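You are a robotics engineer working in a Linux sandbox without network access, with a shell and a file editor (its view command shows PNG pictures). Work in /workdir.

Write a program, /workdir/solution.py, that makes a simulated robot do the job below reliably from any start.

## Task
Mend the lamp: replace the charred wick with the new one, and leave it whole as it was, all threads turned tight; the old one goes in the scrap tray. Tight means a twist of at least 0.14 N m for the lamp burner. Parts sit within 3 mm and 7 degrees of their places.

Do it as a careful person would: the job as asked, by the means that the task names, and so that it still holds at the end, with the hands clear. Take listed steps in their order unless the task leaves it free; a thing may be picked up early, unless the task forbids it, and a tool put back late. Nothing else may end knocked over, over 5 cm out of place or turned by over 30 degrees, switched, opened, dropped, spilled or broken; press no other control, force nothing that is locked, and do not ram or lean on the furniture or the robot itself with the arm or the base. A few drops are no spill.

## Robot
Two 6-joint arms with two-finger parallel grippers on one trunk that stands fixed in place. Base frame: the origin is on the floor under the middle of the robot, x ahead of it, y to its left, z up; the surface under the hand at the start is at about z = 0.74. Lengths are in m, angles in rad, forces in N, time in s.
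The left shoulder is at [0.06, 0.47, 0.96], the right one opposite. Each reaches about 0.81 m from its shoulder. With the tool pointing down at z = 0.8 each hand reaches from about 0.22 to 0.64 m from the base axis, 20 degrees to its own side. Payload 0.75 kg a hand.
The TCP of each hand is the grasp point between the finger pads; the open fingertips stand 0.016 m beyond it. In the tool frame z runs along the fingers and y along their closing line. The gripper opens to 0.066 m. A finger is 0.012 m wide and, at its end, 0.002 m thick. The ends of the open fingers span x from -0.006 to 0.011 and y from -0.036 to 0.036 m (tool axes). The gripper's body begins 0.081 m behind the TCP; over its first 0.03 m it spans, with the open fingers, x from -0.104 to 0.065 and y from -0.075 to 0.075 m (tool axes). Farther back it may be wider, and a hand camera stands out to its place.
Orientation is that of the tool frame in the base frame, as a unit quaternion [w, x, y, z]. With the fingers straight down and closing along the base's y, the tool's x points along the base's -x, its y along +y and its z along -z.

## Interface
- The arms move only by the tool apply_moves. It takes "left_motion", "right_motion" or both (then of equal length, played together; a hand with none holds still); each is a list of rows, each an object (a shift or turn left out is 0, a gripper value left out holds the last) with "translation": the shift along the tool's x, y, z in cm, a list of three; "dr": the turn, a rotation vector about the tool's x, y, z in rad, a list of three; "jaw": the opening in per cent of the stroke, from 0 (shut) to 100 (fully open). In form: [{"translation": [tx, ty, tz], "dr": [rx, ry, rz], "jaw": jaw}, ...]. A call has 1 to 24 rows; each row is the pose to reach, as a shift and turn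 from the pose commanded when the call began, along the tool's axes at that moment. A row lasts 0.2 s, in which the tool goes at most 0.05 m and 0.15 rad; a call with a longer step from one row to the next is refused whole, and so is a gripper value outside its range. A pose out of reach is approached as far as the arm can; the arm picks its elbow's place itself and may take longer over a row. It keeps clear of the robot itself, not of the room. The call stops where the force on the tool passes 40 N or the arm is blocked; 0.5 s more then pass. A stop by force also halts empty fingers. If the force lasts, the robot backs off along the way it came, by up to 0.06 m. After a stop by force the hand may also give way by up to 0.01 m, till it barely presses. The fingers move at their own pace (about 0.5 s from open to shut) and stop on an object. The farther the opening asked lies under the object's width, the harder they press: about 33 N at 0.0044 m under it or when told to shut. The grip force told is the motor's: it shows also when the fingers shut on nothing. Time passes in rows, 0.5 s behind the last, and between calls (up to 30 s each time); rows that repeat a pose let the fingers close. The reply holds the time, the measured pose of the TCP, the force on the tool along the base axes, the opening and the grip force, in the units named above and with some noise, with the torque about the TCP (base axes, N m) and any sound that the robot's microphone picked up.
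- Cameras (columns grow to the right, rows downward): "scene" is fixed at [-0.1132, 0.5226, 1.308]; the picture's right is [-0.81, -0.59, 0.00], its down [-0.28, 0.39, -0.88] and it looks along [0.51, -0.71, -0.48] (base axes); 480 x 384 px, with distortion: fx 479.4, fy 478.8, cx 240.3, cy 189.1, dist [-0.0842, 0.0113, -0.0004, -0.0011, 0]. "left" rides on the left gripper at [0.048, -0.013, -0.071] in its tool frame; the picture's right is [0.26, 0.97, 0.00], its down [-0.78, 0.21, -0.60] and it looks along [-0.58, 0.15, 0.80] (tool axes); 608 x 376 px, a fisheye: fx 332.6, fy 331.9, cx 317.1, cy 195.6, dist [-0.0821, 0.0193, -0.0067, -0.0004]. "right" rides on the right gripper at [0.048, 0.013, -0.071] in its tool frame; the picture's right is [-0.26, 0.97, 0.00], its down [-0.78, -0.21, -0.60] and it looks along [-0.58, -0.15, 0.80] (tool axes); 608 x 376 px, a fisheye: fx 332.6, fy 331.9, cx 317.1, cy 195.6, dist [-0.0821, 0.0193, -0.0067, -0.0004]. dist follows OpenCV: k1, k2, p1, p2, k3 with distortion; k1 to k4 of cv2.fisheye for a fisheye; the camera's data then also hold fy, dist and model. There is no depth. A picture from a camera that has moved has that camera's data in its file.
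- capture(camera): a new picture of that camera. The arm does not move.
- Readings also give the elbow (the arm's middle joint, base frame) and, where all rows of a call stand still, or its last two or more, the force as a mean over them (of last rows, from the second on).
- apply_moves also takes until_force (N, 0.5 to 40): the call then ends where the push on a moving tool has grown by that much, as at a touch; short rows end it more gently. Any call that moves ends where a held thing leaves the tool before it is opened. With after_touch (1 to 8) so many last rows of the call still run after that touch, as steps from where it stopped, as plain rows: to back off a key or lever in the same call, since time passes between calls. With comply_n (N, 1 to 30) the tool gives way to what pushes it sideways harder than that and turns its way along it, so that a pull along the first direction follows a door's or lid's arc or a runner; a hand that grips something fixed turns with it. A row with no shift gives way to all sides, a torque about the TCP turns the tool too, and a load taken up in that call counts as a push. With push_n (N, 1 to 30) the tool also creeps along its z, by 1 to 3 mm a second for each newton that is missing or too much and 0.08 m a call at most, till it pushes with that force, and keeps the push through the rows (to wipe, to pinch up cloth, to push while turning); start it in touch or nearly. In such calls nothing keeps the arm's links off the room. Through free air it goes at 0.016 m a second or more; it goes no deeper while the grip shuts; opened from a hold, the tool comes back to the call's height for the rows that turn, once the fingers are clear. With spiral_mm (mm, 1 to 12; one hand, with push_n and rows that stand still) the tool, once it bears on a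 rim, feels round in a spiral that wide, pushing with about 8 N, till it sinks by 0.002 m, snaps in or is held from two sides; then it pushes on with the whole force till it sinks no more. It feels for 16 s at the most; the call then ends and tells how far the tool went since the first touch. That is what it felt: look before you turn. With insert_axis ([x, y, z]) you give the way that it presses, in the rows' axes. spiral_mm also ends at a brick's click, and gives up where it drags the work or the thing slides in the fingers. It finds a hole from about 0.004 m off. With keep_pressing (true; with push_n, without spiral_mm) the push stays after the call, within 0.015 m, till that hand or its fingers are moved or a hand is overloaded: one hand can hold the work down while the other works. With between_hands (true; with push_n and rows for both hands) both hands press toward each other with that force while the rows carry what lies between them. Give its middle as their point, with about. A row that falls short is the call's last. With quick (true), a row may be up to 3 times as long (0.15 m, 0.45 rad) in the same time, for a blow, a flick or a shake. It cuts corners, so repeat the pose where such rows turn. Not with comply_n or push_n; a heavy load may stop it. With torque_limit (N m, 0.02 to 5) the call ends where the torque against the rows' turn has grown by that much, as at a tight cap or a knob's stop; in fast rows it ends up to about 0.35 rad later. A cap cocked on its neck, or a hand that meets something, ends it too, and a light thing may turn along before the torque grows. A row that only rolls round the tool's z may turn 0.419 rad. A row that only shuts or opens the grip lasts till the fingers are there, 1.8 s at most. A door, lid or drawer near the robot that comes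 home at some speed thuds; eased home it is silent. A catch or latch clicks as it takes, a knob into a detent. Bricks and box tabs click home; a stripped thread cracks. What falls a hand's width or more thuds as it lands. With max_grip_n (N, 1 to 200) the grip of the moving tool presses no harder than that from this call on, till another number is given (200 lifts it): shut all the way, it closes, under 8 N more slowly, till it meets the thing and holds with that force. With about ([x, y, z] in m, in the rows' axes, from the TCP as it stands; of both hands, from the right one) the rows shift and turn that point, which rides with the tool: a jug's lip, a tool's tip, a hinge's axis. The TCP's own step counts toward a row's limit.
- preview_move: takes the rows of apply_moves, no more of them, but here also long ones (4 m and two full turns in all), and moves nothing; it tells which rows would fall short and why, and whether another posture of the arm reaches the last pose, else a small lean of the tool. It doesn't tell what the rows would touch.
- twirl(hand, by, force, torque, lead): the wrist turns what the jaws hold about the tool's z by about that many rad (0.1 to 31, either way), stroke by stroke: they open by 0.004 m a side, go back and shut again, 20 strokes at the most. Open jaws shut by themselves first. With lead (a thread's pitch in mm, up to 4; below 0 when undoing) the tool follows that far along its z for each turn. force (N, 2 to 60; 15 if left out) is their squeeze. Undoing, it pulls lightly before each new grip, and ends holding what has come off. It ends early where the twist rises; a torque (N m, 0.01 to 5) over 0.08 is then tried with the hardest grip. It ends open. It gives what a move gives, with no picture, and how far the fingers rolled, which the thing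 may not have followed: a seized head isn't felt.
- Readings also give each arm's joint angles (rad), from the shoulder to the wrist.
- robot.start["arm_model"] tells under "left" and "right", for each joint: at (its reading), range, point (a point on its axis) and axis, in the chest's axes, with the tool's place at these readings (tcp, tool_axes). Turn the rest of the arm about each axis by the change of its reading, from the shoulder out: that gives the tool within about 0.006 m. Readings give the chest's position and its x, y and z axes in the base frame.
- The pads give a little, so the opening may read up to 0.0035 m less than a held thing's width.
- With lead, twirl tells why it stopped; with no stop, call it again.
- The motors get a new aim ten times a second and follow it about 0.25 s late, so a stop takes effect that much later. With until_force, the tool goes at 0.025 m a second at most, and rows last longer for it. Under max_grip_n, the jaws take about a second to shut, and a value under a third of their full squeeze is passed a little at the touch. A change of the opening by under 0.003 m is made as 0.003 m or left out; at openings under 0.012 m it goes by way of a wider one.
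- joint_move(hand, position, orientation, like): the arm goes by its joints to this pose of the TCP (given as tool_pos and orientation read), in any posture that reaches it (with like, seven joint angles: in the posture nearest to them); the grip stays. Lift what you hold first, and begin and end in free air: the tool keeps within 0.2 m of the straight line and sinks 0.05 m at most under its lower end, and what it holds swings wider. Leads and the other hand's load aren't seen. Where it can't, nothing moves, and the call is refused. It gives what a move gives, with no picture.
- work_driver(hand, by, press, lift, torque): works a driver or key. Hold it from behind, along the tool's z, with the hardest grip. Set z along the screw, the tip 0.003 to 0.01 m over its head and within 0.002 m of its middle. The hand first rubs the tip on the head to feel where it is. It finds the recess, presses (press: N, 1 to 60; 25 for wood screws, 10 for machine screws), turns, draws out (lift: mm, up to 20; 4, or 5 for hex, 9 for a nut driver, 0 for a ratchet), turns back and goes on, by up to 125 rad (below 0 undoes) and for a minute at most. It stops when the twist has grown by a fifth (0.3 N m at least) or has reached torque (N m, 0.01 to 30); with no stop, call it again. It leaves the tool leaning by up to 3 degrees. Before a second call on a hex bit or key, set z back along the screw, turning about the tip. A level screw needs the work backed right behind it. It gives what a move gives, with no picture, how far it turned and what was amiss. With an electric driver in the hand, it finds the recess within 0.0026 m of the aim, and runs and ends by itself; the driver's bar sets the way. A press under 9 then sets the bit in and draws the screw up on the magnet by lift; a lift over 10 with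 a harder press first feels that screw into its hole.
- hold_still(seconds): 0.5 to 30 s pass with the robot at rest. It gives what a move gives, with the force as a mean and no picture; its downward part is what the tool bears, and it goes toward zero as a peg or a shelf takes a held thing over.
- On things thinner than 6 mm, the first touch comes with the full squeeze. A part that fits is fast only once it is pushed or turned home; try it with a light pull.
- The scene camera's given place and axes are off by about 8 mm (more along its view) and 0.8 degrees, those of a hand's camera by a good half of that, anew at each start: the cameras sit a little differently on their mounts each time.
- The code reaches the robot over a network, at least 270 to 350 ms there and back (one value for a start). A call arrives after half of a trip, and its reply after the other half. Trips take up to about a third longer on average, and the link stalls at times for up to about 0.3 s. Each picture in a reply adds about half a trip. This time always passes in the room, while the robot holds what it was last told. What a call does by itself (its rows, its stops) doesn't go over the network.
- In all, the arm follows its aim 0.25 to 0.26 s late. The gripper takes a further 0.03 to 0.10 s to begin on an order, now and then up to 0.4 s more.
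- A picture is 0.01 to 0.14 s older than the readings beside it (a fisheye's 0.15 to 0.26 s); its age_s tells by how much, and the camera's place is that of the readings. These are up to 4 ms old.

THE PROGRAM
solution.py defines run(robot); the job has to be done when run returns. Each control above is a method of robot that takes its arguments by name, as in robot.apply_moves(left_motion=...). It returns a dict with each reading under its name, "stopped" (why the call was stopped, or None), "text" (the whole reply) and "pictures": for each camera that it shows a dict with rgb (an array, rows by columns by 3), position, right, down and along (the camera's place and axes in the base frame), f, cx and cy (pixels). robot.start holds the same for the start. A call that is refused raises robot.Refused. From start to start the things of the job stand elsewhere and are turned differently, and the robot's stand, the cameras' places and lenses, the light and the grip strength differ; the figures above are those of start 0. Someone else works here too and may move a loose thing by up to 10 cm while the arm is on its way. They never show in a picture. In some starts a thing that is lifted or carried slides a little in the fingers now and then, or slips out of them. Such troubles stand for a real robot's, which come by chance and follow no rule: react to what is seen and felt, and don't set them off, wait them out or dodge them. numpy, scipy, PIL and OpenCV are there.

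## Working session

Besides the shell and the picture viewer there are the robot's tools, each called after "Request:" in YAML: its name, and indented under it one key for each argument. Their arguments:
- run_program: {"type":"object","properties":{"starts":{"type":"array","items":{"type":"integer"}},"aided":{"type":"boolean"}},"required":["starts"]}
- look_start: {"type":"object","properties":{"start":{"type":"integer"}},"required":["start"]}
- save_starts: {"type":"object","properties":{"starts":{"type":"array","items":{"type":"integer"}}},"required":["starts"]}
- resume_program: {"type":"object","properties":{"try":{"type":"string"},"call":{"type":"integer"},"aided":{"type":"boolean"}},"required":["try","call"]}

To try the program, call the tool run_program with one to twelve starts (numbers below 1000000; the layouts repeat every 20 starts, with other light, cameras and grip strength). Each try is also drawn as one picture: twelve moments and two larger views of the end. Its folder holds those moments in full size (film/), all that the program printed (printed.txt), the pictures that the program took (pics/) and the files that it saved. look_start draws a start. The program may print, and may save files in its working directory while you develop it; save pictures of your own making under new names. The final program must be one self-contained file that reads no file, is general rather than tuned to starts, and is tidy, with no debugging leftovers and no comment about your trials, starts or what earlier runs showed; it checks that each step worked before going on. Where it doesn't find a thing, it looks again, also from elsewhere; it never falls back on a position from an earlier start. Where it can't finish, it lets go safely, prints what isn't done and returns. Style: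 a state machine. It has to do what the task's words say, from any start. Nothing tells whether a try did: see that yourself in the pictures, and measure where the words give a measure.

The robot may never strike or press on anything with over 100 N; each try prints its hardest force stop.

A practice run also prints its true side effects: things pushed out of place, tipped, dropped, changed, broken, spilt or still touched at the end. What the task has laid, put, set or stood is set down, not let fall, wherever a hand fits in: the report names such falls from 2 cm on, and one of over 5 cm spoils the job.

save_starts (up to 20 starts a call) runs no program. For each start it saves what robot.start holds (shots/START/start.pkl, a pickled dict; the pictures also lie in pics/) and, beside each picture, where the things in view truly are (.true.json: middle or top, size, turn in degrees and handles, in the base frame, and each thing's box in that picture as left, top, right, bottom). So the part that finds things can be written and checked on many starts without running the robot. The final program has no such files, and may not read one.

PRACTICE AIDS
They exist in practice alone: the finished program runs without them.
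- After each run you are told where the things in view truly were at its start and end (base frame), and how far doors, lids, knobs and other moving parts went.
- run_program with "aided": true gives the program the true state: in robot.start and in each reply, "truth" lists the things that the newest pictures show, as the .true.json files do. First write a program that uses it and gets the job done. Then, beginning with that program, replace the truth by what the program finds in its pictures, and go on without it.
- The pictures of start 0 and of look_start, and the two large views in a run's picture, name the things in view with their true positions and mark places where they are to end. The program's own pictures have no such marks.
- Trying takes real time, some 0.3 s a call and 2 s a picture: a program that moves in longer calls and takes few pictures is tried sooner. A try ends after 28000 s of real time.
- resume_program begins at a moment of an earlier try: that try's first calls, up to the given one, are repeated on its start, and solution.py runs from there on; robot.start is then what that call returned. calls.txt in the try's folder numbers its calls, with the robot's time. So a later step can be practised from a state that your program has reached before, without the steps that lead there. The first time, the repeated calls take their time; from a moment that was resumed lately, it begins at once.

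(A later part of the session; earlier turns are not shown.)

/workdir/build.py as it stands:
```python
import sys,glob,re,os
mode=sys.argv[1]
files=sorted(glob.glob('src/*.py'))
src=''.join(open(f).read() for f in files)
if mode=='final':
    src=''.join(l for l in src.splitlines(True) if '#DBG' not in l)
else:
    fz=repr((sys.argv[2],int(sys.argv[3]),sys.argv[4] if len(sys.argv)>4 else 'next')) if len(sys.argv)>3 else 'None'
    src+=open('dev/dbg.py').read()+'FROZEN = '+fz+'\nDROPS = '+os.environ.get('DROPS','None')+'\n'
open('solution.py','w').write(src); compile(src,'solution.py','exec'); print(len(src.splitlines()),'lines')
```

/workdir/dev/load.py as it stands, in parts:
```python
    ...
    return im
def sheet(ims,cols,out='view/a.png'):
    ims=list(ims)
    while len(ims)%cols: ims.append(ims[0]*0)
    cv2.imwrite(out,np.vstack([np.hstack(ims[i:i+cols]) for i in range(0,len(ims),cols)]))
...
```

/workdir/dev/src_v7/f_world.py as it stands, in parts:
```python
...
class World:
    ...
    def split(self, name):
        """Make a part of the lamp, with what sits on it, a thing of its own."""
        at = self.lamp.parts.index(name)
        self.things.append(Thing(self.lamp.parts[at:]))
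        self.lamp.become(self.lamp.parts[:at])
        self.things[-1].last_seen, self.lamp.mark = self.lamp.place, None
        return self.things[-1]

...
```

Request:
run_program:
  starts: [100,101,102,103,104,105,106,107,108,109]

```text
start 100: the program ran to its end; ended at 750 s after 439 calls; force stops 0; side effects: none; picture: runs/033_start100/film.png
truly, at the start (base frame, m): new wick middle [0.325, -0.193, 0.756], turned -69.0 degrees; lamp chimney middle [0.31, 0.12, 0.872], turned -90.0 degrees; lamp shade middle [0.31, 0.12, 0.88], turned -90.0 degrees; lamp burner middle [0.31, 0.12, 0.81], turned -90.0 degrees; lamp scrap top [0.306, -0.065, 0.744], turned 101.0 degrees; scrap tray middle [0.306, -0.065, 0.751], turned 101.0 degrees; paraffin lamp foot middle [0.31, 0.12, 0.786], turned -90.0 degrees; leaflet middle [0.565, 0.052, 0.873], turned -82.0 degrees; mould side middle [0.34, -0.369, 0.773], turned 180.0 degrees; mould side middle [0.34, -0.413, 0.773], turned 180.0 degrees; long divider middle [0.34, -0.459, 0.77], turned 0.0 degrees
truly, at the end (base frame, m): new wick middle [0.31, 0.121, 0.818], turned -35.0 degrees; lamp chimney middle [0.31, 0.121, 0.872], turned -89.0 degrees; lamp shade middle [0.31, 0.121, 0.88], turned -89.0 degrees; lamp burner middle [0.31, 0.12, 0.81], turned -177.0 degrees; charred wick middle [0.308, -0.066, 0.76], turned -107.0 degrees; lamp scrap top [0.306, -0.065, 0.744], turned 101.0 degrees; mould side middle [0.34, -0.413, 0.773], turned 180.0 degrees; mould side middle [0.34, -0.369, 0.773], turned 180.0 degrees; long divider middle [0.34, -0.459, 0.77], turned 0.0 degrees; mould base middle [0.42, -0.63, 0.748], turned -90.0 degrees; clamping frame middle [0.252, -0.63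, 0.757], turned -90.0 degrees; paraffin lamp foot middle [0.31, 0.12, 0.786], turned -91.0 degrees; scrap tray middle [0.306, -0.065, 0.751], turned 101.0 degrees
fit_new_wick: the new wick is not where it was
The lamp is mended.

start 101: the program ran to its end; ended at 753 s after 462 calls; force stops 0; side effects: none; picture: runs/033_start101/film.png
truly, at the start (base frame, m): new wick middle [0.36, -0.101, 0.756], turned -155.0 degrees; lamp chimney middle [0.36, 0.07, 0.872], turned -90.0 degrees; lamp shade middle [0.36, 0.07, 0.88], turned -90.0 degrees; lamp burner middle [0.36, 0.07, 0.81], turned -90.0 degrees; charred wick middle [0.36, 0.07, 0.818], turned -90.0 degrees; lamp scrap top [0.46, -0.27, 0.744], turned -90.0 degrees; paraffin lamp foot middle [0.36, 0.07, 0.786], turned -90.0 degrees; scrap tray middle [0.46, -0.27, 0.751], turned -90.0 degrees; mould side middle [0.39, -0.419, 0.773], turned 180.0 degrees
truly, at the end (base frame, m): new wick middle [0.36, 0.072, 0.818], turned -155.0 degrees; lamp chimney middle [0.36, 0.073, 0.872], turned -90.0 degrees; lamp shade middle [0.36, 0.073, 0.88], turned -90.0 degrees; lamp burner middle [0.36, 0.072, 0.81], turned -179.0 degrees; charred wick middle [0.461, -0.27, 0.76], turned -121.0 degrees; lamp scrap top [0.461, -0.27, 0.744], turned -90.0 degrees; mould side middle [0.39, -0.419, 0.773], turned 180.0 degrees; mould side middle [0.39, -0.463, 0.773], turned 180.0 degrees; long divider middle [0.39, -0.509, 0.77], turned 0.0 degrees; scrap tray middle [0.461, -0.27, 0.751], turned -90.0 degrees; clamping frame middle [0.302, -0.68, 0.757], turned -90.0 degrees; mould base middle [0.47, -0.68, 0.748], turned -90.0 degrees; paraffin lamp foot middle [0.36, 0.072,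 0.786], turned -89.0 degrees
fit_new_wick: the new wick is not where it was
The lamp is mended.

start 102: the program ran to its end; ended at 628 s after 388 calls; force stops 0; side effects: none; picture: runs/033_start102/film.png
truly, at the start (base frame, m): new wick middle [0.34, 0.037, 0.756], turned -130.0 degrees; lamp chimney middle [0.36, 0.17, 0.872], turned -90.0 degrees; lamp shade middle [0.36, 0.17, 0.88], turned -90.0 degrees; lamp burner middle [0.36, 0.17, 0.81], turned -90.0 degrees; lamp scrap top [0.344, -0.07, 0.744], turned -58.0 degrees; scrap tray middle [0.344, -0.07, 0.751], turned -58.0 degrees; paraffin lamp foot middle [0.36, 0.17, 0.786], turned -90.0 degrees; leaflet middle [0.679, -0.012, 0.873], turned -95.0 degrees; mould side middle [0.39, -0.319, 0.773], turned 180.0 degrees; mould side middle [0.39, -0.363, 0.773], turned 180.0 degrees; long divider middle [0.39, -0.409, 0.77], turned 0.0 degrees
truly, at the end (base frame, m): new wick middle [0.359, 0.171, 0.818], turned -119.0 degrees; lamp chimney middle [0.36, 0.17, 0.872], turned -88.0 degrees; lamp shade middle [0.36, 0.171, 0.88], turned -89.0 degrees; lamp burner middle [0.359, 0.17, 0.81], turned -170.0 degrees; charred wick middle [0.346, -0.068, 0.76], turned -108.0 degrees; lamp scrap top [0.345, -0.071, 0.744], turned -58.0 degrees; mould side middle [0.39, -0.363, 0.773], turned 180.0 degrees; long divider middle [0.39, -0.409, 0.77], turned 0.0 degrees; mould side middle [0.39, -0.319, 0.773], turned 180.0 degrees; clamping frame middle [0.302, -0.58, 0.757], turned -90.0 degrees; mould base middle [0.47, -0.58, 0.748], turned -90.0 degrees; paraffin lamp foot middle [0.359, 0.17, 0.786], turned -91.0 degrees; scrap tray middle [0.345, -0.071, 0.751],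 turned -58.0 degrees; mould end middle [0.329, -0.757, 0.769], turned -90.0 degrees
The lamp is mended.

start 103: the program ran to its end; ended at 644 s after 393 calls; force stops 0; side effects: none; picture: runs/033_start103/film.png
truly, at the start (base frame, m): new wick middle [0.333, 0.019, 0.756], turned 19.0 degrees; lamp chimney middle [0.46, 0.07, 0.872], turned -90.0 degrees; lamp shade middle [0.46, 0.07, 0.88], turned -90.0 degrees; lamp burner middle [0.46, 0.07, 0.81], turned -90.0 degrees; lamp scrap top [0.354, -0.076, 0.744], turned -22.0 degrees; scrap tray middle [0.354, -0.076, 0.751], turned -22.0 degrees; paraffin lamp foot middle [0.46, 0.07, 0.786], turned -90.0 degrees; mould side middle [0.49, -0.418, 0.773], turned 180.0 degrees; mould side middle [0.49, -0.462, 0.773], turned 180.0 degrees
truly, at the end (base frame, m): lamp chimney middle [0.461, 0.072, 0.872], turned -88.0 degrees; lamp shade middle [0.461, 0.072, 0.88], turned -90.0 degrees; lamp burner middle [0.461, 0.072, 0.81], turned 172.0 degrees; charred wick middle [0.355, -0.075, 0.76], turned -100.0 degrees; lamp scrap top [0.354, -0.077, 0.744], turned -22.0 degrees; mould side middle [0.49, -0.418, 0.773], turned 180.0 degrees; mould side middle [0.49, -0.462, 0.773], turned 180.0 degrees; long divider middle [0.49, -0.509, 0.77], turned 0.0 degrees; clamping frame middle [0.402, -0.68, 0.757], turned -90.0 degrees; scrap tray middle [0.354, -0.077, 0.751], turned -22.0 degrees; paraffin lamp foot middle [0.461, 0.072, 0.786], turned -90.0 degrees
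The lamp is mended.

start 104: the program ran to its end; ended at 689 s after 422 calls; force stops 0; side effects: none; picture: runs/033_start104/film.png
truly, at the start (base frame, m): new wick middle [0.432, -0.034, 0.756], turned 172.0 degrees; lamp chimney middle [0.36, 0.12, 0.872], turned -90.0 degrees; lamp shade middle [0.36, 0.12, 0.88], turned -90.0 degrees; lamp burner middle [0.36, 0.12, 0.81], turned -90.0 degrees; lamp scrap top [0.325, -0.235, 0.744], turned -19.0 degrees; scrap tray middle [0.325, -0.235, 0.751], turned -19.0 degrees; paraffin lamp foot middle [0.36, 0.12, 0.786], turned -90.0 degrees; leaflet middle [0.595, 0.032, 0.873], turned -92.0 degrees; mould side middle [0.39, -0.368, 0.773], turned 180.0 degrees; mould side middle [0.39, -0.412, 0.773], turned 180.0 degrees
truly, at the end (base frame, m): new wick middle [0.361, 0.121, 0.818], turned 175.0 degrees; lamp chimney middle [0.361, 0.121, 0.872], turned -89.0 degrees; lamp shade middle [0.361, 0.121, 0.88], turned -89.0 degrees; lamp burner middle [0.36, 0.12, 0.81], turned -178.0 degrees; charred wick middle [0.329, -0.232, 0.76], turned -88.0 degrees; lamp scrap top [0.325, -0.235, 0.744], turned -19.0 degrees; mould side middle [0.39, -0.412, 0.773], turned 180.0 degrees; mould side middle [0.39, -0.368, 0.773], turned 180.0 degrees; long divider middle [0.39, -0.459, 0.77], turned 0.0 degrees; scrap tray middle [0.325, -0.235, 0.751], turned -19.0 degrees; clamping frame middle [0.302, -0.63, 0.757], turned -90.0 degrees; mould base middle [0.47, -0.63, 0.748], turned -90.0 degrees; paraffin lamp foot middle [0.36, 0.12, 0.786], turned -90.0 degrees
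The lamp is mended.

start 105: the program ran to its end; ended at 800 s after 495 calls; force stops 0; side effects: none; picture: runs/033_start105/film.png
truly, at the start (base frame, m): new wick middle [0.465, -0.255, 0.756], turned -116.0 degrees; lamp chimney middle [0.46, 0.07, 0.872], turned -90.0 degrees; lamp shade middle [0.46, 0.07, 0.88], turned -90.0 degrees; lamp burner middle [0.46, 0.07, 0.81], turned -90.0 degrees; lamp scrap top [0.439, -0.054, 0.744], turned -166.0 degrees; scrap tray middle [0.439, -0.054, 0.751], turned -166.0 degrees; paraffin lamp foot middle [0.46, 0.07, 0.786], turned -90.0 degrees; mould side middle [0.49, -0.418, 0.773], turned 180.0 degrees; mould side middle [0.49, -0.462, 0.773], turned 180.0 degrees
truly, at the end (base frame, m): lamp chimney middle [0.46, 0.072, 0.872], turned -83.0 degrees; lamp shade middle [0.46, 0.072, 0.88], turned -81.0 degrees; lamp burner middle [0.46, 0.072, 0.81], turned 180.0 degrees; charred wick middle [0.442, -0.054, 0.76], turned -125.0 degrees; lamp scrap top [0.439, -0.055, 0.744], turned -166.0 degrees; mould side middle [0.49, -0.418, 0.773], turned 180.0 degrees; mould side middle [0.49, -0.462, 0.773], turned 180.0 degrees; long divider middle [0.49, -0.509, 0.77], turned 0.0 degrees; clamping frame middle [0.402, -0.68, 0.757], turned -90.0 degrees; paraffin lamp foot middle [0.46, 0.072, 0.786], turned -90.0 degrees
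fit_burner: the burner is not where it was
The lamp is mended.

start 106: the program ran to its end; ended at 626 s after 377 calls; force stops 0; side effects: none; picture: runs/033_start106/film.png
truly, at the start (base frame, m): new wick middle [0.395, -0.036, 0.756], turned -73.0 degrees; lamp chimney middle [0.41, 0.12, 0.872], turned -90.0 degrees; lamp shade middle [0.41, 0.12, 0.88], turned -90.0 degrees; lamp burner middle [0.41, 0.12, 0.81], turned -90.0 degrees; lamp scrap top [0.303, -0.091, 0.744], turned -23.0 degrees; scrap tray middle [0.303, -0.091, 0.751], turned -23.0 degrees; paraffin lamp foot middle [0.41, 0.12, 0.786], turned -90.0 degrees
truly, at the end (base frame, m): lamp chimney middle [0.41, 0.12, 0.872], turned -89.0 degrees; lamp shade middle [0.41, 0.12, 0.88], turned -89.0 degrees; lamp burner middle [0.41, 0.12, 0.81], turned -171.0 degrees; charred wick middle [0.303, -0.092, 0.76], turned -112.0 degrees; lamp scrap top [0.303, -0.092, 0.744], turned -23.0 degrees; mould side middle [0.44, -0.413, 0.773], turned 180.0 degrees; mould side middle [0.44, -0.369, 0.773], turned 180.0 degrees; long divider middle [0.44, -0.459, 0.77], turned 0.0 degrees; clamping frame middle [0.352, -0.63, 0.757], turned -90.0 degrees; paraffin lamp foot middle [0.41, 0.12, 0.786], turned -90.0 degrees; mould base middle [0.52, -0.63, 0.748], turned -90.0 degrees; scrap tray middle [0.303, -0.092, 0.751], turned -23.0 degrees
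The lamp is mended.

start 107: the program ran to its end; ended at 739 s after 430 calls; force stops 0; side effects: none; picture: runs/033_start107/film.png
truly, at the start (base frame, m): new wick middle [0.422, -0.172, 0.756], turned -174.0 degrees; lamp chimney middle [0.41, 0.12, 0.872], turned -90.0 degrees; lamp shade middle [0.41, 0.12, 0.88], turned -90.0 degrees; lamp burner middle [0.41, 0.12, 0.81], turned -90.0 degrees; charred wick middle [0.41, 0.12, 0.818], turned -90.0 degrees; lamp scrap top [0.485, -0.034, 0.744], turned -35.0 degrees; paraffin lamp foot middle [0.41, 0.12, 0.786], turned -90.0 degrees; scrap tray middle [0.485, -0.034, 0.751], turned -35.0 degrees; mould side middle [0.44, -0.368, 0.773], turned 180.0 degrees; leaflet middle [0.698, 0.031, 0.873], turned -80.0 degrees
truly, at the end (base frame, m): new wick middle [0.41, 0.121, 0.818], turned -112.0 degrees; lamp chimney middle [0.41, 0.121, 0.872], turned -88.0 degrees; lamp shade middle [0.41, 0.121, 0.88], turned -88.0 degrees; lamp burner middle [0.41, 0.12, 0.81], turned -169.0 degrees; charred wick middle [0.487, -0.034, 0.76], turned -92.0 degrees; lamp scrap top [0.485, -0.034, 0.744], turned -35.0 degrees; mould side middle [0.44, -0.412, 0.773], turned 180.0 degrees; mould side middle [0.44, -0.368, 0.773], turned 180.0 degrees; long divider middle [0.44, -0.459, 0.77], turned 0.0 degrees; clamping frame middle [0.352, -0.63, 0.757], turned -90.0 degrees; paraffin lamp foot middle [0.41, 0.12, 0.786], turned -90.0 degrees; mould base middle [0.52, -0.63, 0.748], turned -90.0 degrees
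fit_new_wick: the new wick is not where it was
The lamp is mended.

start 108: the program ran to its end; ended at 682 s after 410 calls; force stops 0; side effects: none; picture: runs/033_start108/film.png
truly, at the start (base frame, m): new wick middle [0.337, -0.182, 0.756], turned 62.0 degrees; lamp chimney middle [0.46, 0.17, 0.872], turned -90.0 degrees; lamp shade middle [0.46, 0.17, 0.88], turned -90.0 degrees; lamp burner middle [0.46, 0.17, 0.81], turned -90.0 degrees; lamp scrap top [0.488, -0.045, 0.744], turned 68.0 degrees; paraffin lamp foot middle [0.46, 0.17, 0.786], turned -90.0 degrees; scrap tray middle [0.488, -0.045, 0.751], turned 68.0 degrees; mould side middle [0.49, -0.319, 0.773], turned 180.0 degrees
truly, at the end (base frame, m): lamp chimney middle [0.46, 0.171, 0.872], turned -89.0 degrees; lamp shade middle [0.46, 0.17, 0.88], turned -89.0 degrees; lamp burner middle [0.46, 0.17, 0.81], turned -162.0 degrees; charred wick middle [0.489, -0.044, 0.76], turned -105.0 degrees; lamp scrap top [0.489, -0.045, 0.744], turned 68.0 degrees; mould side middle [0.49, -0.363, 0.773], turned 180.0 degrees; long divider middle [0.49, -0.409, 0.77], turned 0.0 degrees; mould side middle [0.49, -0.319, 0.773], turned 180.0 degrees; clamping frame middle [0.402, -0.58, 0.757], turned -90.0 degrees; paraffin lamp foot middle [0.46, 0.17, 0.786], turned -91.0 degrees; mould base middle [0.57, -0.58, 0.748], turned -90.0 degrees
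The lamp is mended.

start 109: the program ran to its end; ended at 760 s after 451 calls; force stops 0; side effects: none; picture: runs/033_start109/film.png
truly, at the start (base frame, m): new wick middle [0.49, -0.086, 0.756], turned -133.0 degrees; lamp chimney middle [0.41, 0.17, 0.872], turned -90.0 degrees; lamp shade middle [0.41, 0.17, 0.88], turned -90.0 degrees; lamp burner middle [0.41, 0.17, 0.81], turned -90.0 degrees; lamp scrap top [0.342, -0.155, 0.744], turned 13.0 degrees; scrap tray middle [0.342, -0.155, 0.751], turned 13.0 degrees; paraffin lamp foot middle [0.41, 0.17, 0.786], turned -90.0 degrees; leaflet middle [0.658, 0.07, 0.873], turned -97.0 degrees; mould side middle [0.44, -0.319, 0.773], turned 180.0 degrees; mould side middle [0.44, -0.363, 0.773], turned 180.0 degrees
truly, at the end (base frame, m): new wick middle [0.41, 0.171, 0.818], turned -95.0 degrees; lamp chimney middle [0.41, 0.171, 0.872], turned -88.0 degrees; lamp shade middle [0.41, 0.171, 0.88], turned -88.0 degrees; lamp burner middle [0.41, 0.17, 0.81], turned 179.0 degrees; charred wick middle [0.344, -0.154, 0.76], turned -101.0 degrees; lamp scrap top [0.342, -0.155, 0.744], turned 13.0 degrees; mould side middle [0.44, -0.363, 0.773], turned 180.0 degrees; long divider middle [0.44, -0.409, 0.77], turned 0.0 degrees; mould side middle [0.44, -0.319, 0.773], turned 180.0 degrees; clamping frame middle [0.352, -0.58, 0.757], turned -90.0 degrees; paraffin lamp foot middle [0.41, 0.17, 0.786], turned -90.0 degrees; mould base middle [0.52, -0.58, 0.748], turned -90.0 degrees; scrap tray middle [0.342, -0.155, 0.751], turned 13.0 degrees; mould end middle [0.379, -0.757, 0.769], turned -90.0 degrees
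The lamp is mended.
```

```bash
cd /workdir && ls runs/033_start103 runs/033_start103/pics | tail -22 | tr '\n' ' '; cat > dev/lastwick.py <<'E'
# lastwick.py PREFIX : for each run, the last hand picture that shows much brass near the middle (lamp without chimney)
import sys,glob,cv2,numpy as np
tiles=[]
for d in sorted(glob.glob('runs/'+sys.argv[1]+'*')):
    pick=None
    for f in sorted(glob.glob(d+'/pics/*_left.png'))[::-1][:16]:
        im=cv2.imread(f); b,g,r=np.moveaxis(im.astype(float)+6,-1,0)
        red=(r/g>1.9)&(r/b>1.9); green=(g/r>1.3)&(g/b>1.2)
        c=(slice(30,300),slice(200,440))
        if red[c].sum()>7000 and green[c].sum()<1500:
            ys,xs=np.nonzero(red); pick=(f,im,int(np.median(xs)),int(np.median(ys))); break
    if pick:
        f,im,x,y=pick; x=np.clip(x,130,478); y=np.clip(y,130,246); t=im[y-130:y+130,x-130:x+130].copy()
    else: f,t='none',np.zeros((260,260,3),np.uint8)
    cv2.putText(t,d.split('start')[1]+' '+f.split('/')[-1][:3],(4,18),0,0.6,(0,255,255),2); tiles.append(t)
while len(tiles)%5: tiles.append(np.zeros_like(tiles[0]))
cv2.imwrite('view/a.png',np.vstack([np.hstack(tiles[i:i+5]) for i in range(0,len(tiles),5)]))
E
python3 dev/lastwick.py 033
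```

```text
372_left.json 372_left.png 389_left.json 389_left.png 393_left.json 393_left.png 397_left.json 397_left.png 406_left.json 406_left.png 412_left.json 412_left.png 416_left.json 416_left.png 424_left.json 424_left.png 436_left.json 436_left.png 440_right.json 440_right.png 441_right.json 441_right.png 
```

View /workdir/view/a.png

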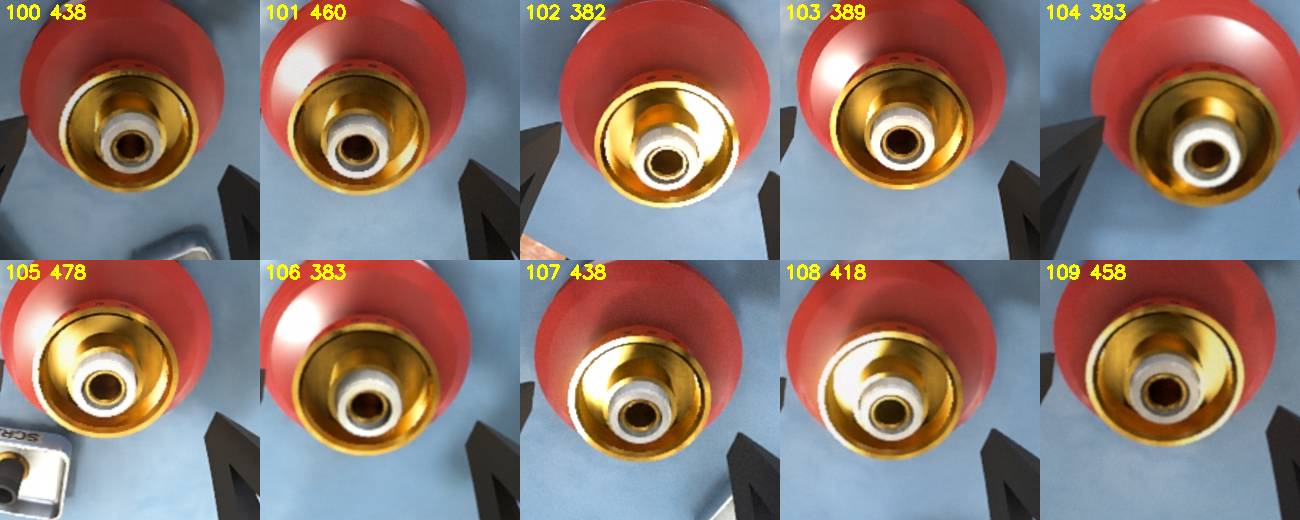

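Request:
run_program:
  starts: [110,111,112,113,114,115,116,117,118,119]

```text
start 110: the program ran to its end; ended at 639 s after 377 calls; force stops 0; side effects: none; picture: runs/034_start110/film.png
truly, at the start (base frame, m): new wick middle [0.334, -0.157, 0.756], turned 79.0 degrees; lamp chimney middle [0.46, 0.17, 0.872], turned -90.0 degrees; lamp shade middle [0.46, 0.17, 0.88], turned -90.0 degrees; lamp burner middle [0.46, 0.17, 0.81], turned -90.0 degrees; lamp scrap top [0.415, 0.024, 0.744], turned 83.0 degrees; scrap tray middle [0.415, 0.024, 0.751], turned 83.0 degrees; paraffin lamp foot middle [0.46, 0.17, 0.786], turned -90.0 degrees; mould side middle [0.49, -0.319, 0.773], turned 180.0 degrees; mould side middle [0.49, -0.363, 0.773], turned 180.0 degrees
truly, at the end (base frame, m): new wick middle [0.46, 0.171, 0.818], turned 45.0 degrees; lamp chimney middle [0.46, 0.171, 0.872], turned -90.0 degrees; lamp shade middle [0.46, 0.171, 0.88], turned -90.0 degrees; lamp burner middle [0.46, 0.171, 0.81], turned -176.0 degrees; charred wick middle [0.416, 0.025, 0.76], turned -106.0 degrees; lamp scrap top [0.415, 0.024, 0.744], turned 83.0 degrees; mould side middle [0.49, -0.363, 0.773], turned 180.0 degrees; long divider middle [0.49, -0.409, 0.77], turned 0.0 degrees; mould side middle [0.49, -0.319, 0.773], turned 180.0 degrees; clamping frame middle [0.402, -0.58, 0.757], turned -90.0 degrees; paraffin lamp foot middle [0.46, 0.171, 0.786], turned -89.0 degrees; mould base middle [0.57, -0.58, 0.748], turned -90.0 degrees
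The lamp is mended.

start 111: the program ran to its end; ended at 542 s after 335 calls; force stops 0; side effects: none; picture: runs/034_start111/film.png
truly, at the start (base frame, m): new wick middle [0.343, -0.04, 0.756], turned -31.0 degrees; lamp chimney middle [0.41, 0.22, 0.872], turned -90.0 degrees; lamp shade middle [0.41, 0.22, 0.88], turned -90.0 degrees; lamp burner middle [0.41, 0.22, 0.81], turned -90.0 degrees; lamp scrap top [0.444, -0.001, 0.744], turned -28.0 degrees; scrap tray middle [0.444, -0.001, 0.751], turned -28.0 degrees; paraffin lamp foot middle [0.41, 0.22, 0.786], turned -90.0 degrees; mould side middle [0.44, -0.269, 0.773], turned 180.0 degrees; mould side middle [0.44, -0.313, 0.773], turned 180.0 degrees
truly, at the end (base frame, m): lamp chimney middle [0.411, 0.221, 0.872], turned -94.0 degrees; lamp shade middle [0.411, 0.221, 0.88], turned -91.0 degrees; lamp burner middle [0.411, 0.22, 0.81], turned -172.0 degrees; charred wick middle [0.445, -0.001, 0.76], turned -107.0 degrees; lamp scrap top [0.444, -0.001, 0.744], turned -28.0 degrees; long divider middle [0.44, -0.359, 0.77], turned 0.0 degrees; mould side middle [0.44, -0.313, 0.773], turned 180.0 degrees; mould side middle [0.44, -0.269, 0.773], turned 180.0 degrees; clamping frame middle [0.352, -0.53, 0.757], turned -90.0 degrees; paraffin lamp foot middle [0.411, 0.22, 0.786], turned -90.0 degrees; mould base middle [0.52, -0.53, 0.748], turned -90.0 degrees; mould end middle [0.379, -0.707, 0.769], turned -90.0 degrees; mould end middle [0.501, -0.707, 0.769], turned -90.0 degrees; short divider middle [0.379, -0.753, 0.769], turned -90.0 degrees
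The lamp is mended.

start 112: the program ran to its end; ended at 715 s after 417 calls; force stops 0; side effects: none; picture: runs/034_start112/film.png
truly, at the start (base frame, m): new wick middle [0.302, -0.077, 0.756], turned 27.0 degrees; lamp chimney middle [0.41, 0.12, 0.872], turned -90.0 degrees; lamp shade middle [0.41, 0.12, 0.88], turned -90.0 degrees; lamp burner middle [0.41, 0.12, 0.81], turned -90.0 degrees; lamp scrap top [0.472, -0.077, 0.744], turned -58.0 degrees; scrap tray middle [0.472, -0.077, 0.751], turned -58.0 degrees; paraffin lamp foot middle [0.41, 0.12, 0.786], turned -90.0 degrees; leaflet middle [0.664, -0.11, 0.873], turned -93.0 degrees; mould side middle [0.44, -0.368, 0.773], turned 180.0 degrees; mould side middle [0.44, -0.412, 0.773], turned 180.0 degrees
truly, at the end (base frame, m): lamp chimney middle [0.411, 0.121, 0.872], turned -83.0 degrees; lamp shade middle [0.411, 0.121, 0.88], turned -87.0 degrees; lamp burner middle [0.41, 0.121, 0.81], turned 175.0 degrees; charred wick middle [0.472, -0.078, 0.76], turned -126.0 degrees; lamp scrap top [0.472, -0.077, 0.744], turned -58.0 degrees; mould side middle [0.44, -0.412, 0.773], turned 180.0 degrees; mould side middle [0.44, -0.368, 0.773], turned 180.0 degrees; long divider middle [0.44, -0.459, 0.77], turned 0.0 degrees; clamping frame middle [0.352, -0.63, 0.757], turned -90.0 degrees; paraffin lamp foot middle [0.41, 0.121, 0.786], turned -90.0 degrees; mould base middle [0.52, -0.63, 0.748], turned -90.0 degrees
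fit_burner: the burner is not where it was
The lamp is mended.

start 113: the program ran to its end; ended at 871 s after 505 calls; force stops 0; side effects: none; picture: runs/034_start113/film.png
truly, at the start (base frame, m): new wick middle [0.42, -0.095, 0.756], turned 151.0 degrees; lamp chimney middle [0.46, 0.07, 0.872], turned -90.0 degrees; lamp shade middle [0.46, 0.07, 0.88], turned -90.0 degrees; lamp burner middle [0.46, 0.07, 0.81], turned -90.0 degrees; lamp scrap top [0.34, -0.274, 0.744], turned 91.0 degrees; scrap tray middle [0.34, -0.274, 0.751], turned 91.0 degrees; paraffin lamp foot middle [0.46, 0.07, 0.786], turned -90.0 degrees; mould side middle [0.49, -0.418, 0.773], turned 180.0 degrees
truly, at the end (base frame, m): lamp chimney middle [0.433, 0.08, 0.872], turned -87.0 degrees; lamp shade middle [0.433, 0.08, 0.88], turned -87.0 degrees; lamp burner middle [0.433, 0.079, 0.81], turned 169.0 degrees; charred wick middle [0.339, -0.273, 0.76], turned -95.0 degrees; lamp scrap top [0.34, -0.274, 0.744], turned 91.0 degrees; mould side middle [0.49, -0.418, 0.773], turned 180.0 degrees; mould side middle [0.49, -0.462, 0.773], turned 180.0 degrees; scrap tray middle [0.34, -0.274, 0.751], turned 91.0 degrees; long divider middle [0.49, -0.509, 0.77], turned 0.0 degrees; clamping frame middle [0.402, -0.68, 0.757], turned -90.0 degrees; paraffin lamp foot middle [0.433, 0.079, 0.786], turned -103.0 degrees
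tighten_burner: the foot is not where it was
The lamp is mended.

start 114: the program ran to its end; ended at 655 s after 406 calls; force stops 0; side effects: none; picture: runs/034_start114/film.png
truly, at the start (base frame, m): new wick middle [0.47, 0.028, 0.756], turned 115.0 degrees; lamp chimney middle [0.36, 0.17, 0.872], turned -90.0 degrees; lamp shade middle [0.36, 0.17, 0.88], turned -90.0 degrees; lamp burner middle [0.36, 0.17, 0.81], turned -90.0 degrees; lamp scrap top [0.293, -0.009, 0.744], turned -57.0 degrees; scrap tray middle [0.293, -0.009, 0.751], turned -57.0 degrees; paraffin lamp foot middle [0.36, 0.17, 0.786], turned -90.0 degrees; mould side middle [0.39, -0.319, 0.773], turned 180.0 degrees
truly, at the end (base frame, m): lamp chimney middle [0.36, 0.171, 0.872], turned -87.0 degrees; lamp shade middle [0.36, 0.17, 0.88], turned -87.0 degrees; lamp burner middle [0.36, 0.17, 0.81], turned 168.0 degrees; charred wick middle [0.295, -0.007, 0.76], turned -108.0 degrees; lamp scrap top [0.293, -0.009, 0.744], turned -57.0 degrees; mould side middle [0.39, -0.363, 0.773], turned 180.0 degrees; long divider middle [0.39, -0.409, 0.77], turned 0.0 degrees; mould side middle [0.39, -0.319, 0.773], turned 180.0 degrees; clamping frame middle [0.302, -0.58, 0.757], turned -90.0 degrees; paraffin lamp foot middle [0.36, 0.17, 0.786], turned -90.0 degrees; mould base middle [0.47, -0.58, 0.748], turned -90.0 degrees; mould end middle [0.329, -0.757, 0.769], turned -90.0 degrees
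The lamp is mended.

start 115: the program ran to its end; ended at 990 s after 566 calls; force stops 0; side effects: none; picture: runs/034_start115/film.png
truly, at the start (base frame, m): new wick middle [0.563, -0.164, 0.756], turned -4.0 degrees; lamp chimney middle [0.51, 0.12, 0.872], turned -90.0 degrees; lamp shade middle [0.51, 0.12, 0.88], turned -90.0 degrees; lamp burner middle [0.51, 0.12, 0.81], turned -90.0 degrees; lamp scrap top [0.432, -0.111, 0.744], turned 171.0 degrees; scrap tray middle [0.432, -0.111, 0.751], turned 171.0 degrees; paraffin lamp foot middle [0.51, 0.12, 0.786], turned -90.0 degrees
truly, at the end (base frame, m): lamp chimney middle [0.487, 0.124, 0.872], turned -86.0 degrees; lamp shade middle [0.487, 0.124, 0.88], turned -90.0 degrees; lamp burner middle [0.487, 0.123, 0.81], turned -155.0 degrees; charred wick middle [0.433, -0.111, 0.76], turned -119.0 degrees; lamp scrap top [0.432, -0.111, 0.744], turned 171.0 degrees; mould side middle [0.54, -0.412, 0.773], turned 180.0 degrees; mould side middle [0.54, -0.368, 0.773], turned 180.0 degrees; long divider middle [0.54, -0.459, 0.77], turned 0.0 degrees; clamping frame middle [0.452, -0.63, 0.757], turned -90.0 degrees; paraffin lamp foot middle [0.487, 0.123, 0.786], turned -100.0 degrees; scrap tray middle [0.432, -0.111, 0.751], turned 171.0 degrees
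fit_burner: stopped in row 4 (left hand): the held thing left the tool; the commanded pose is now the measured one
tighten_burner: the foot is not where it was
The lamp is mended.

start 116: the program ran to its end; ended at 636 s after 362 calls; force stops 0; side effects: none; picture: runs/034_start116/film.png
truly, at the start (base frame, m): new wick middle [0.369, -0.185, 0.756], turned -35.0 degrees; lamp chimney middle [0.36, 0.07, 0.872], turned -90.0 degrees; lamp shade middle [0.36, 0.07, 0.88], turned -90.0 degrees; lamp burner middle [0.36, 0.07, 0.81], turned -90.0 degrees; lamp scrap top [0.331, -0.078, 0.744], turned 72.0 degrees; paraffin lamp foot middle [0.36, 0.07, 0.786], turned -90.0 degrees; scrap tray middle [0.331, -0.078, 0.751], turned 72.0 degrees; leaflet middle [0.623, 0.038, 0.873], turned -99.0 degrees; mould side middle [0.39, -0.419, 0.773], turned 180.0 degrees; mould side middle [0.39, -0.463, 0.773], turned 180.0 degrees
truly, at the end (base frame, m): new wick middle [0.361, 0.071, 0.818], turned -18.0 degrees; lamp chimney middle [0.36, 0.071, 0.872], turned -90.0 degrees; lamp shade middle [0.36, 0.071, 0.88], turned -90.0 degrees; lamp burner middle [0.36, 0.071, 0.81], turned 165.0 degrees; charred wick middle [0.332, -0.078, 0.76], turned -100.0 degrees; lamp scrap top [0.331, -0.078, 0.744], turned 72.0 degrees; mould side middle [0.39, -0.419, 0.773], turned 180.0 degrees; mould side middle [0.39, -0.463, 0.773], turned 180.0 degrees; long divider middle [0.39, -0.509, 0.77], turned 0.0 degrees; clamping frame middle [0.302, -0.68, 0.757], turned -90.0 degrees; mould base middle [0.47, -0.68, 0.748], turned -90.0 degrees; paraffin lamp foot middle [0.36, 0.071, 0.786], turned -90.0 degrees; scrap tray middle [0.331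, -0.078, 0.751], turned 72.0 degrees
The lamp is mended.

start 117: the program ran to its end; ended at 659 s after 390 calls; force stops 0; side effects: none; picture: runs/034_start117/film.png
truly, at the start (base frame, m): new wick middle [0.239, 0.038, 0.756], turned 151.0 degrees; lamp chimney middle [0.36, 0.07, 0.872], turned -90.0 degrees; lamp shade middle [0.36, 0.07, 0.88], turned -90.0 degrees; lamp burner middle [0.36, 0.07, 0.81], turned -90.0 degrees; lamp scrap top [0.386, -0.121, 0.744], turned -48.0 degrees; scrap tray middle [0.386, -0.121, 0.751], turned -48.0 degrees; paraffin lamp foot middle [0.36, 0.07, 0.786], turned -90.0 degrees; leaflet middle [0.62, -0.185, 0.873], turned -87.0 degrees; mould side middle [0.39, -0.418, 0.773], turned 180.0 degrees; mould side middle [0.39, -0.462, 0.773], turned 180.0 degrees
truly, at the end (base frame, m): new wick middle [0.361, 0.071, 0.818], turned 95.0 degrees; lamp chimney middle [0.361, 0.071, 0.872], turned -91.0 degrees; lamp shade middle [0.361, 0.071, 0.88], turned -91.0 degrees; lamp burner middle [0.361, 0.07, 0.81], turned -179.0 degrees; charred wick middle [0.386, -0.12, 0.76], turned -101.0 degrees; lamp scrap top [0.387, -0.119, 0.744], turned -48.0 degrees; mould side middle [0.39, -0.418, 0.773], turned 180.0 degrees; mould side middle [0.39, -0.462, 0.773], turned 180.0 degrees; long divider middle [0.39, -0.509, 0.77], turned 0.0 degrees; leaflet middle [0.62, -0.185, 0.873], turned -87.0 degrees; scrap tray middle [0.387, -0.119, 0.751], turned -48.0 degrees; clamping frame middle [0.302, -0.68, 0.757], turned -90.0 degrees; mould base middle [0.47, -0.68, 0.748], turned -90.0 degrees; paraffin lamp foot middle [0.361, 0.07, 0.786], turned -91.0 degrees
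The lamp is mended.

start 118: the program ran to its end; ended at 622 s after 349 calls; force stops 0; side effects: none; picture: runs/034_start118/film.png
truly, at the start (base frame, m): new wick middle [0.401, 0.084, 0.756], turned -92.0 degrees; lamp chimney middle [0.36, 0.22, 0.872], turned -90.0 degrees; lamp shade middle [0.36, 0.22, 0.88], turned -90.0 degrees; lamp burner middle [0.36, 0.22, 0.81], turned -90.0 degrees; charred wick middle [0.36, 0.22, 0.818], turned -90.0 degrees; lamp scrap top [0.271, 0.024, 0.744], turned 38.0 degrees; scrap tray middle [0.271, 0.024, 0.751], turned 38.0 degrees; paraffin lamp foot middle [0.36, 0.22, 0.786], turned -90.0 degrees; mould side middle [0.39, -0.269, 0.773], turned 180.0 degrees; leaflet middle [0.613, 0.212, 0.873], turned -86.0 degrees; mould side middle [0.39, -0.313, 0.773], turned 180.0 degrees
truly, at the end (base frame, m): new wick middle [0.361, 0.221, 0.818], turned -83.0 degrees; lamp chimney middle [0.36, 0.222, 0.872], turned -82.0 degrees; lamp shade middle [0.361, 0.222, 0.88], turned -80.0 degrees; lamp burner middle [0.361, 0.221, 0.81], turned -146.0 degrees; charred wick middle [0.272, 0.026, 0.76], turned -114.0 degrees; lamp scrap top [0.271, 0.024, 0.744], turned 38.0 degrees; long divider middle [0.39, -0.359, 0.77], turned 0.0 degrees; mould side middle [0.39, -0.313, 0.773], turned 180.0 degrees; mould side middle [0.39, -0.269, 0.773], turned 180.0 degrees; clamping frame middle [0.302, -0.53, 0.757], turned -90.0 degrees; paraffin lamp foot middle [0.361, 0.221, 0.786], turned -88.0 degrees; mould base middle [0.47, -0.53, 0.748], turned -90.0 degrees; leaflet middle [0.613, 0.212, 0.873], turned -86.0 degrees; mould end middle [0.329, -0.707, 0.769], turned -90.0 degrees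; mould end middle [0.451, -0.707, 0.769], turned -90.0 degrees; short divider middle [0.329, -0.753, 0.769], turned -90.0 degrees
set_aside: stopped in row 16 (left hand): the held thing left the tool; the commanded pose is now the measured one
The lamp is mended.

start 119: the program ran to its end; ended at 662 s after 389 calls; force stops 0; side effects: none; picture: runs/034_start119/film.png
truly, at the start (base frame, m): new wick middle [0.395, 0.015, 0.756], turned 139.0 degrees; lamp chimney middle [0.46, 0.22, 0.872], turned -90.0 degrees; lamp shade middle [0.46, 0.22, 0.88], turned -90.0 degrees; lamp burner middle [0.46, 0.22, 0.81], turned -90.0 degrees; lamp scrap top [0.424, -0.153, 0.744], turned -8.0 degrees; scrap tray middle [0.424, -0.153, 0.751], turned -8.0 degrees; paraffin lamp foot middle [0.46, 0.22, 0.786], turned -90.0 degrees; mould side middle [0.49, -0.269, 0.773], turned 180.0 degrees; mould side middle [0.49, -0.313, 0.773], turned 180.0 degrees; long divider middle [0.49, -0.359, 0.77], turned 0.0 degrees
truly, at the end (base frame, m): lamp chimney middle [0.46, 0.221, 0.872], turned -90.0 degrees; lamp shade middle [0.46, 0.221, 0.88], turned -90.0 degrees; lamp burner middle [0.46, 0.221, 0.81], turned 171.0 degrees; charred wick middle [0.425, -0.153, 0.76], turned -141.0 degrees; lamp scrap top [0.425, -0.152, 0.744], turned -8.0 degrees; long divider middle [0.49, -0.359, 0.77], turned 0.0 degrees; mould side middle [0.49, -0.313, 0.773], turned 180.0 degrees; clamping frame middle [0.402, -0.53, 0.757], turned -90.0 degrees; mould side middle [0.49, -0.269, 0.773], turned 180.0 degrees; paraffin lamp foot middle [0.46, 0.221, 0.786], turned -90.0 degrees; mould base middle [0.57, -0.53, 0.748], turned -90.0 degrees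; scrap tray middle [0.425, -0.152, 0.751], turned -8.0 degrees; mould end middle [0.429, -0.707, 0.769], turned -90.0 degrees
The lamp is mended.
```

```bash
cd /workdir && python3 dev/lastwick.py 034 && cp view/a.png view/b.png; for r in 113 115; do echo == $r; awk '{print $1":"substr($4,1,1)}' runs/034_start$r/calls.txt | tail -175 | tr '\n' ' ' | sed -E 's/[0-9]+:a //g'; echo; ls runs/034_start$r/pics/*.png | tail -28 | xargs -n1 basename | tr '\n' ' '; echo; done; python3 - <<'E'
import glob,cv2,numpy as np
rows=[]
for r in (113,115):
    fs=sorted(glob.glob(f'runs/034_start{r}/pics/*_left.png'))[-22:-7]
    ts=[]
    for f in fs:
        t=cv2.resize(cv2.imread(f),(304,188),interpolation=cv2.INTER_AREA); cv2.putText(t,f'{r} '+f.split('/')[-1][:3],(4,16),0,0.55,(0,255,255),2); ts.append(t)
    rows+=[np.hstack(ts[i:i+5]) for i in range(0,15,5)]
cv2.imwrite('view/a.png',np.vstack(rows))
E
```

```text
== 113
338:c 359:c 418:c 425:c 428:c 431:c 435:c 446:c 458:c 463:c 469:c 474:c 478:c 486:c 498:c 503:c 504:c 
300_left.png 305_left.png 311_left.png 314_left.png 319_left.png 323_left.png 324_left.png 338_left.png 349_left.png 353_left.png 363_left.png 385_left.png 407_left.png 469_left.png 477_left.png 480_left.png 483_left.png 487_left.png 499_left.png 511_left.png 516_left.png 522_left.png 528_left.png 532_left.png 540_left.png 553_left.png 558_right.png 559_right.png 
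== 115
392:c 395:c 418:c 443:c 483:c 490:c 493:c 496:c 500:c 505:c 512:c 524:c 529:c 535:c 540:c 544:c 548:c 559:c 564:c 565:c 
391_left.png 396_left.png 400_left.png 401_left.png 417_left.png 423_left.png 433_left.png 437_left.png 442_left.png 445_left.png 470_left.png 496_left.png 537_left.png 545_left.png 548_left.png 551_left.png 555_left.png 560_left.png 568_left.png 580_left.png 585_left.png 591_left.png 596_left.png 601_left.png 605_left.png 616_left.png 621_right.png 622_right.png 
```

View /workdir/view/a.png

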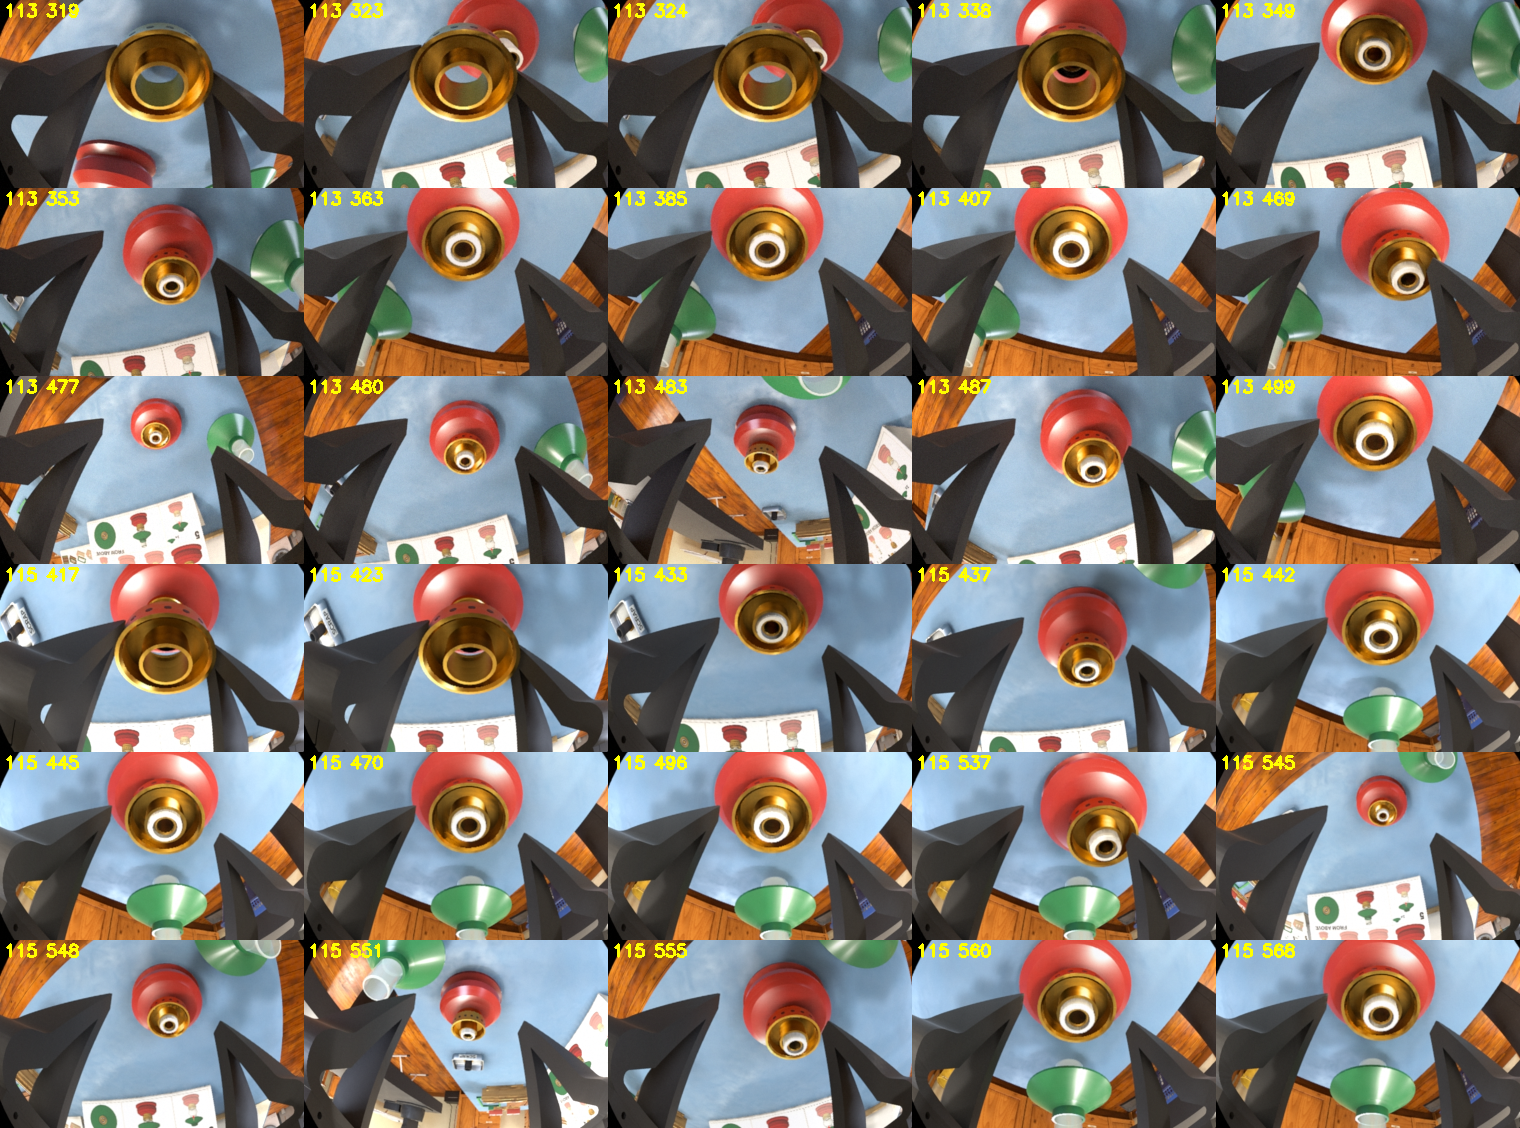

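View /workdir/view/b.png

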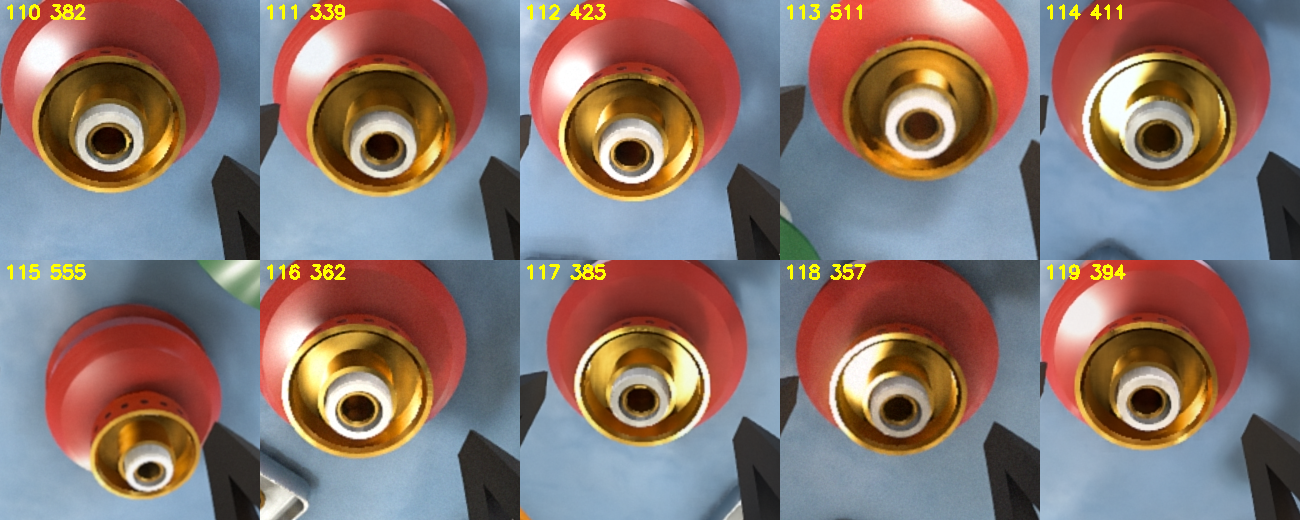

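```bash
cd /workdir && ls runs/034_start113; sed -n 355,420p runs/034_start113/calls.txt | awk '{printf "%s ", $2}'; echo; python3 build.py dev
```

```text
calls.txt
film
film.png
pics
printed.txt
solution.py
608.1 609.7 610.8 612.5 613.0 615.1 616.2 618.0 619.3 622.6 624.7 626.8 628.9 631.0 633.0 635.2 637.2 638.4 639.8 641.3 642.8 644.3 645.8 647.3 648.8 650.4 651.8 653.5 655.5 657.1 658.7 660.2 662.3 663.8 665.3 666.8 668.3 669.8 671.2 672.8 674.3 675.8 677.7 679.2 680.8 682.2 684.2 685.8 687.5 689.0 690.1 691.6 693.2 697.1 698.8 699.9 701.5 702.9 704.6 706.0 707.7 709.0 710.7 711.1 712.7 713.9 
2002 lines
```

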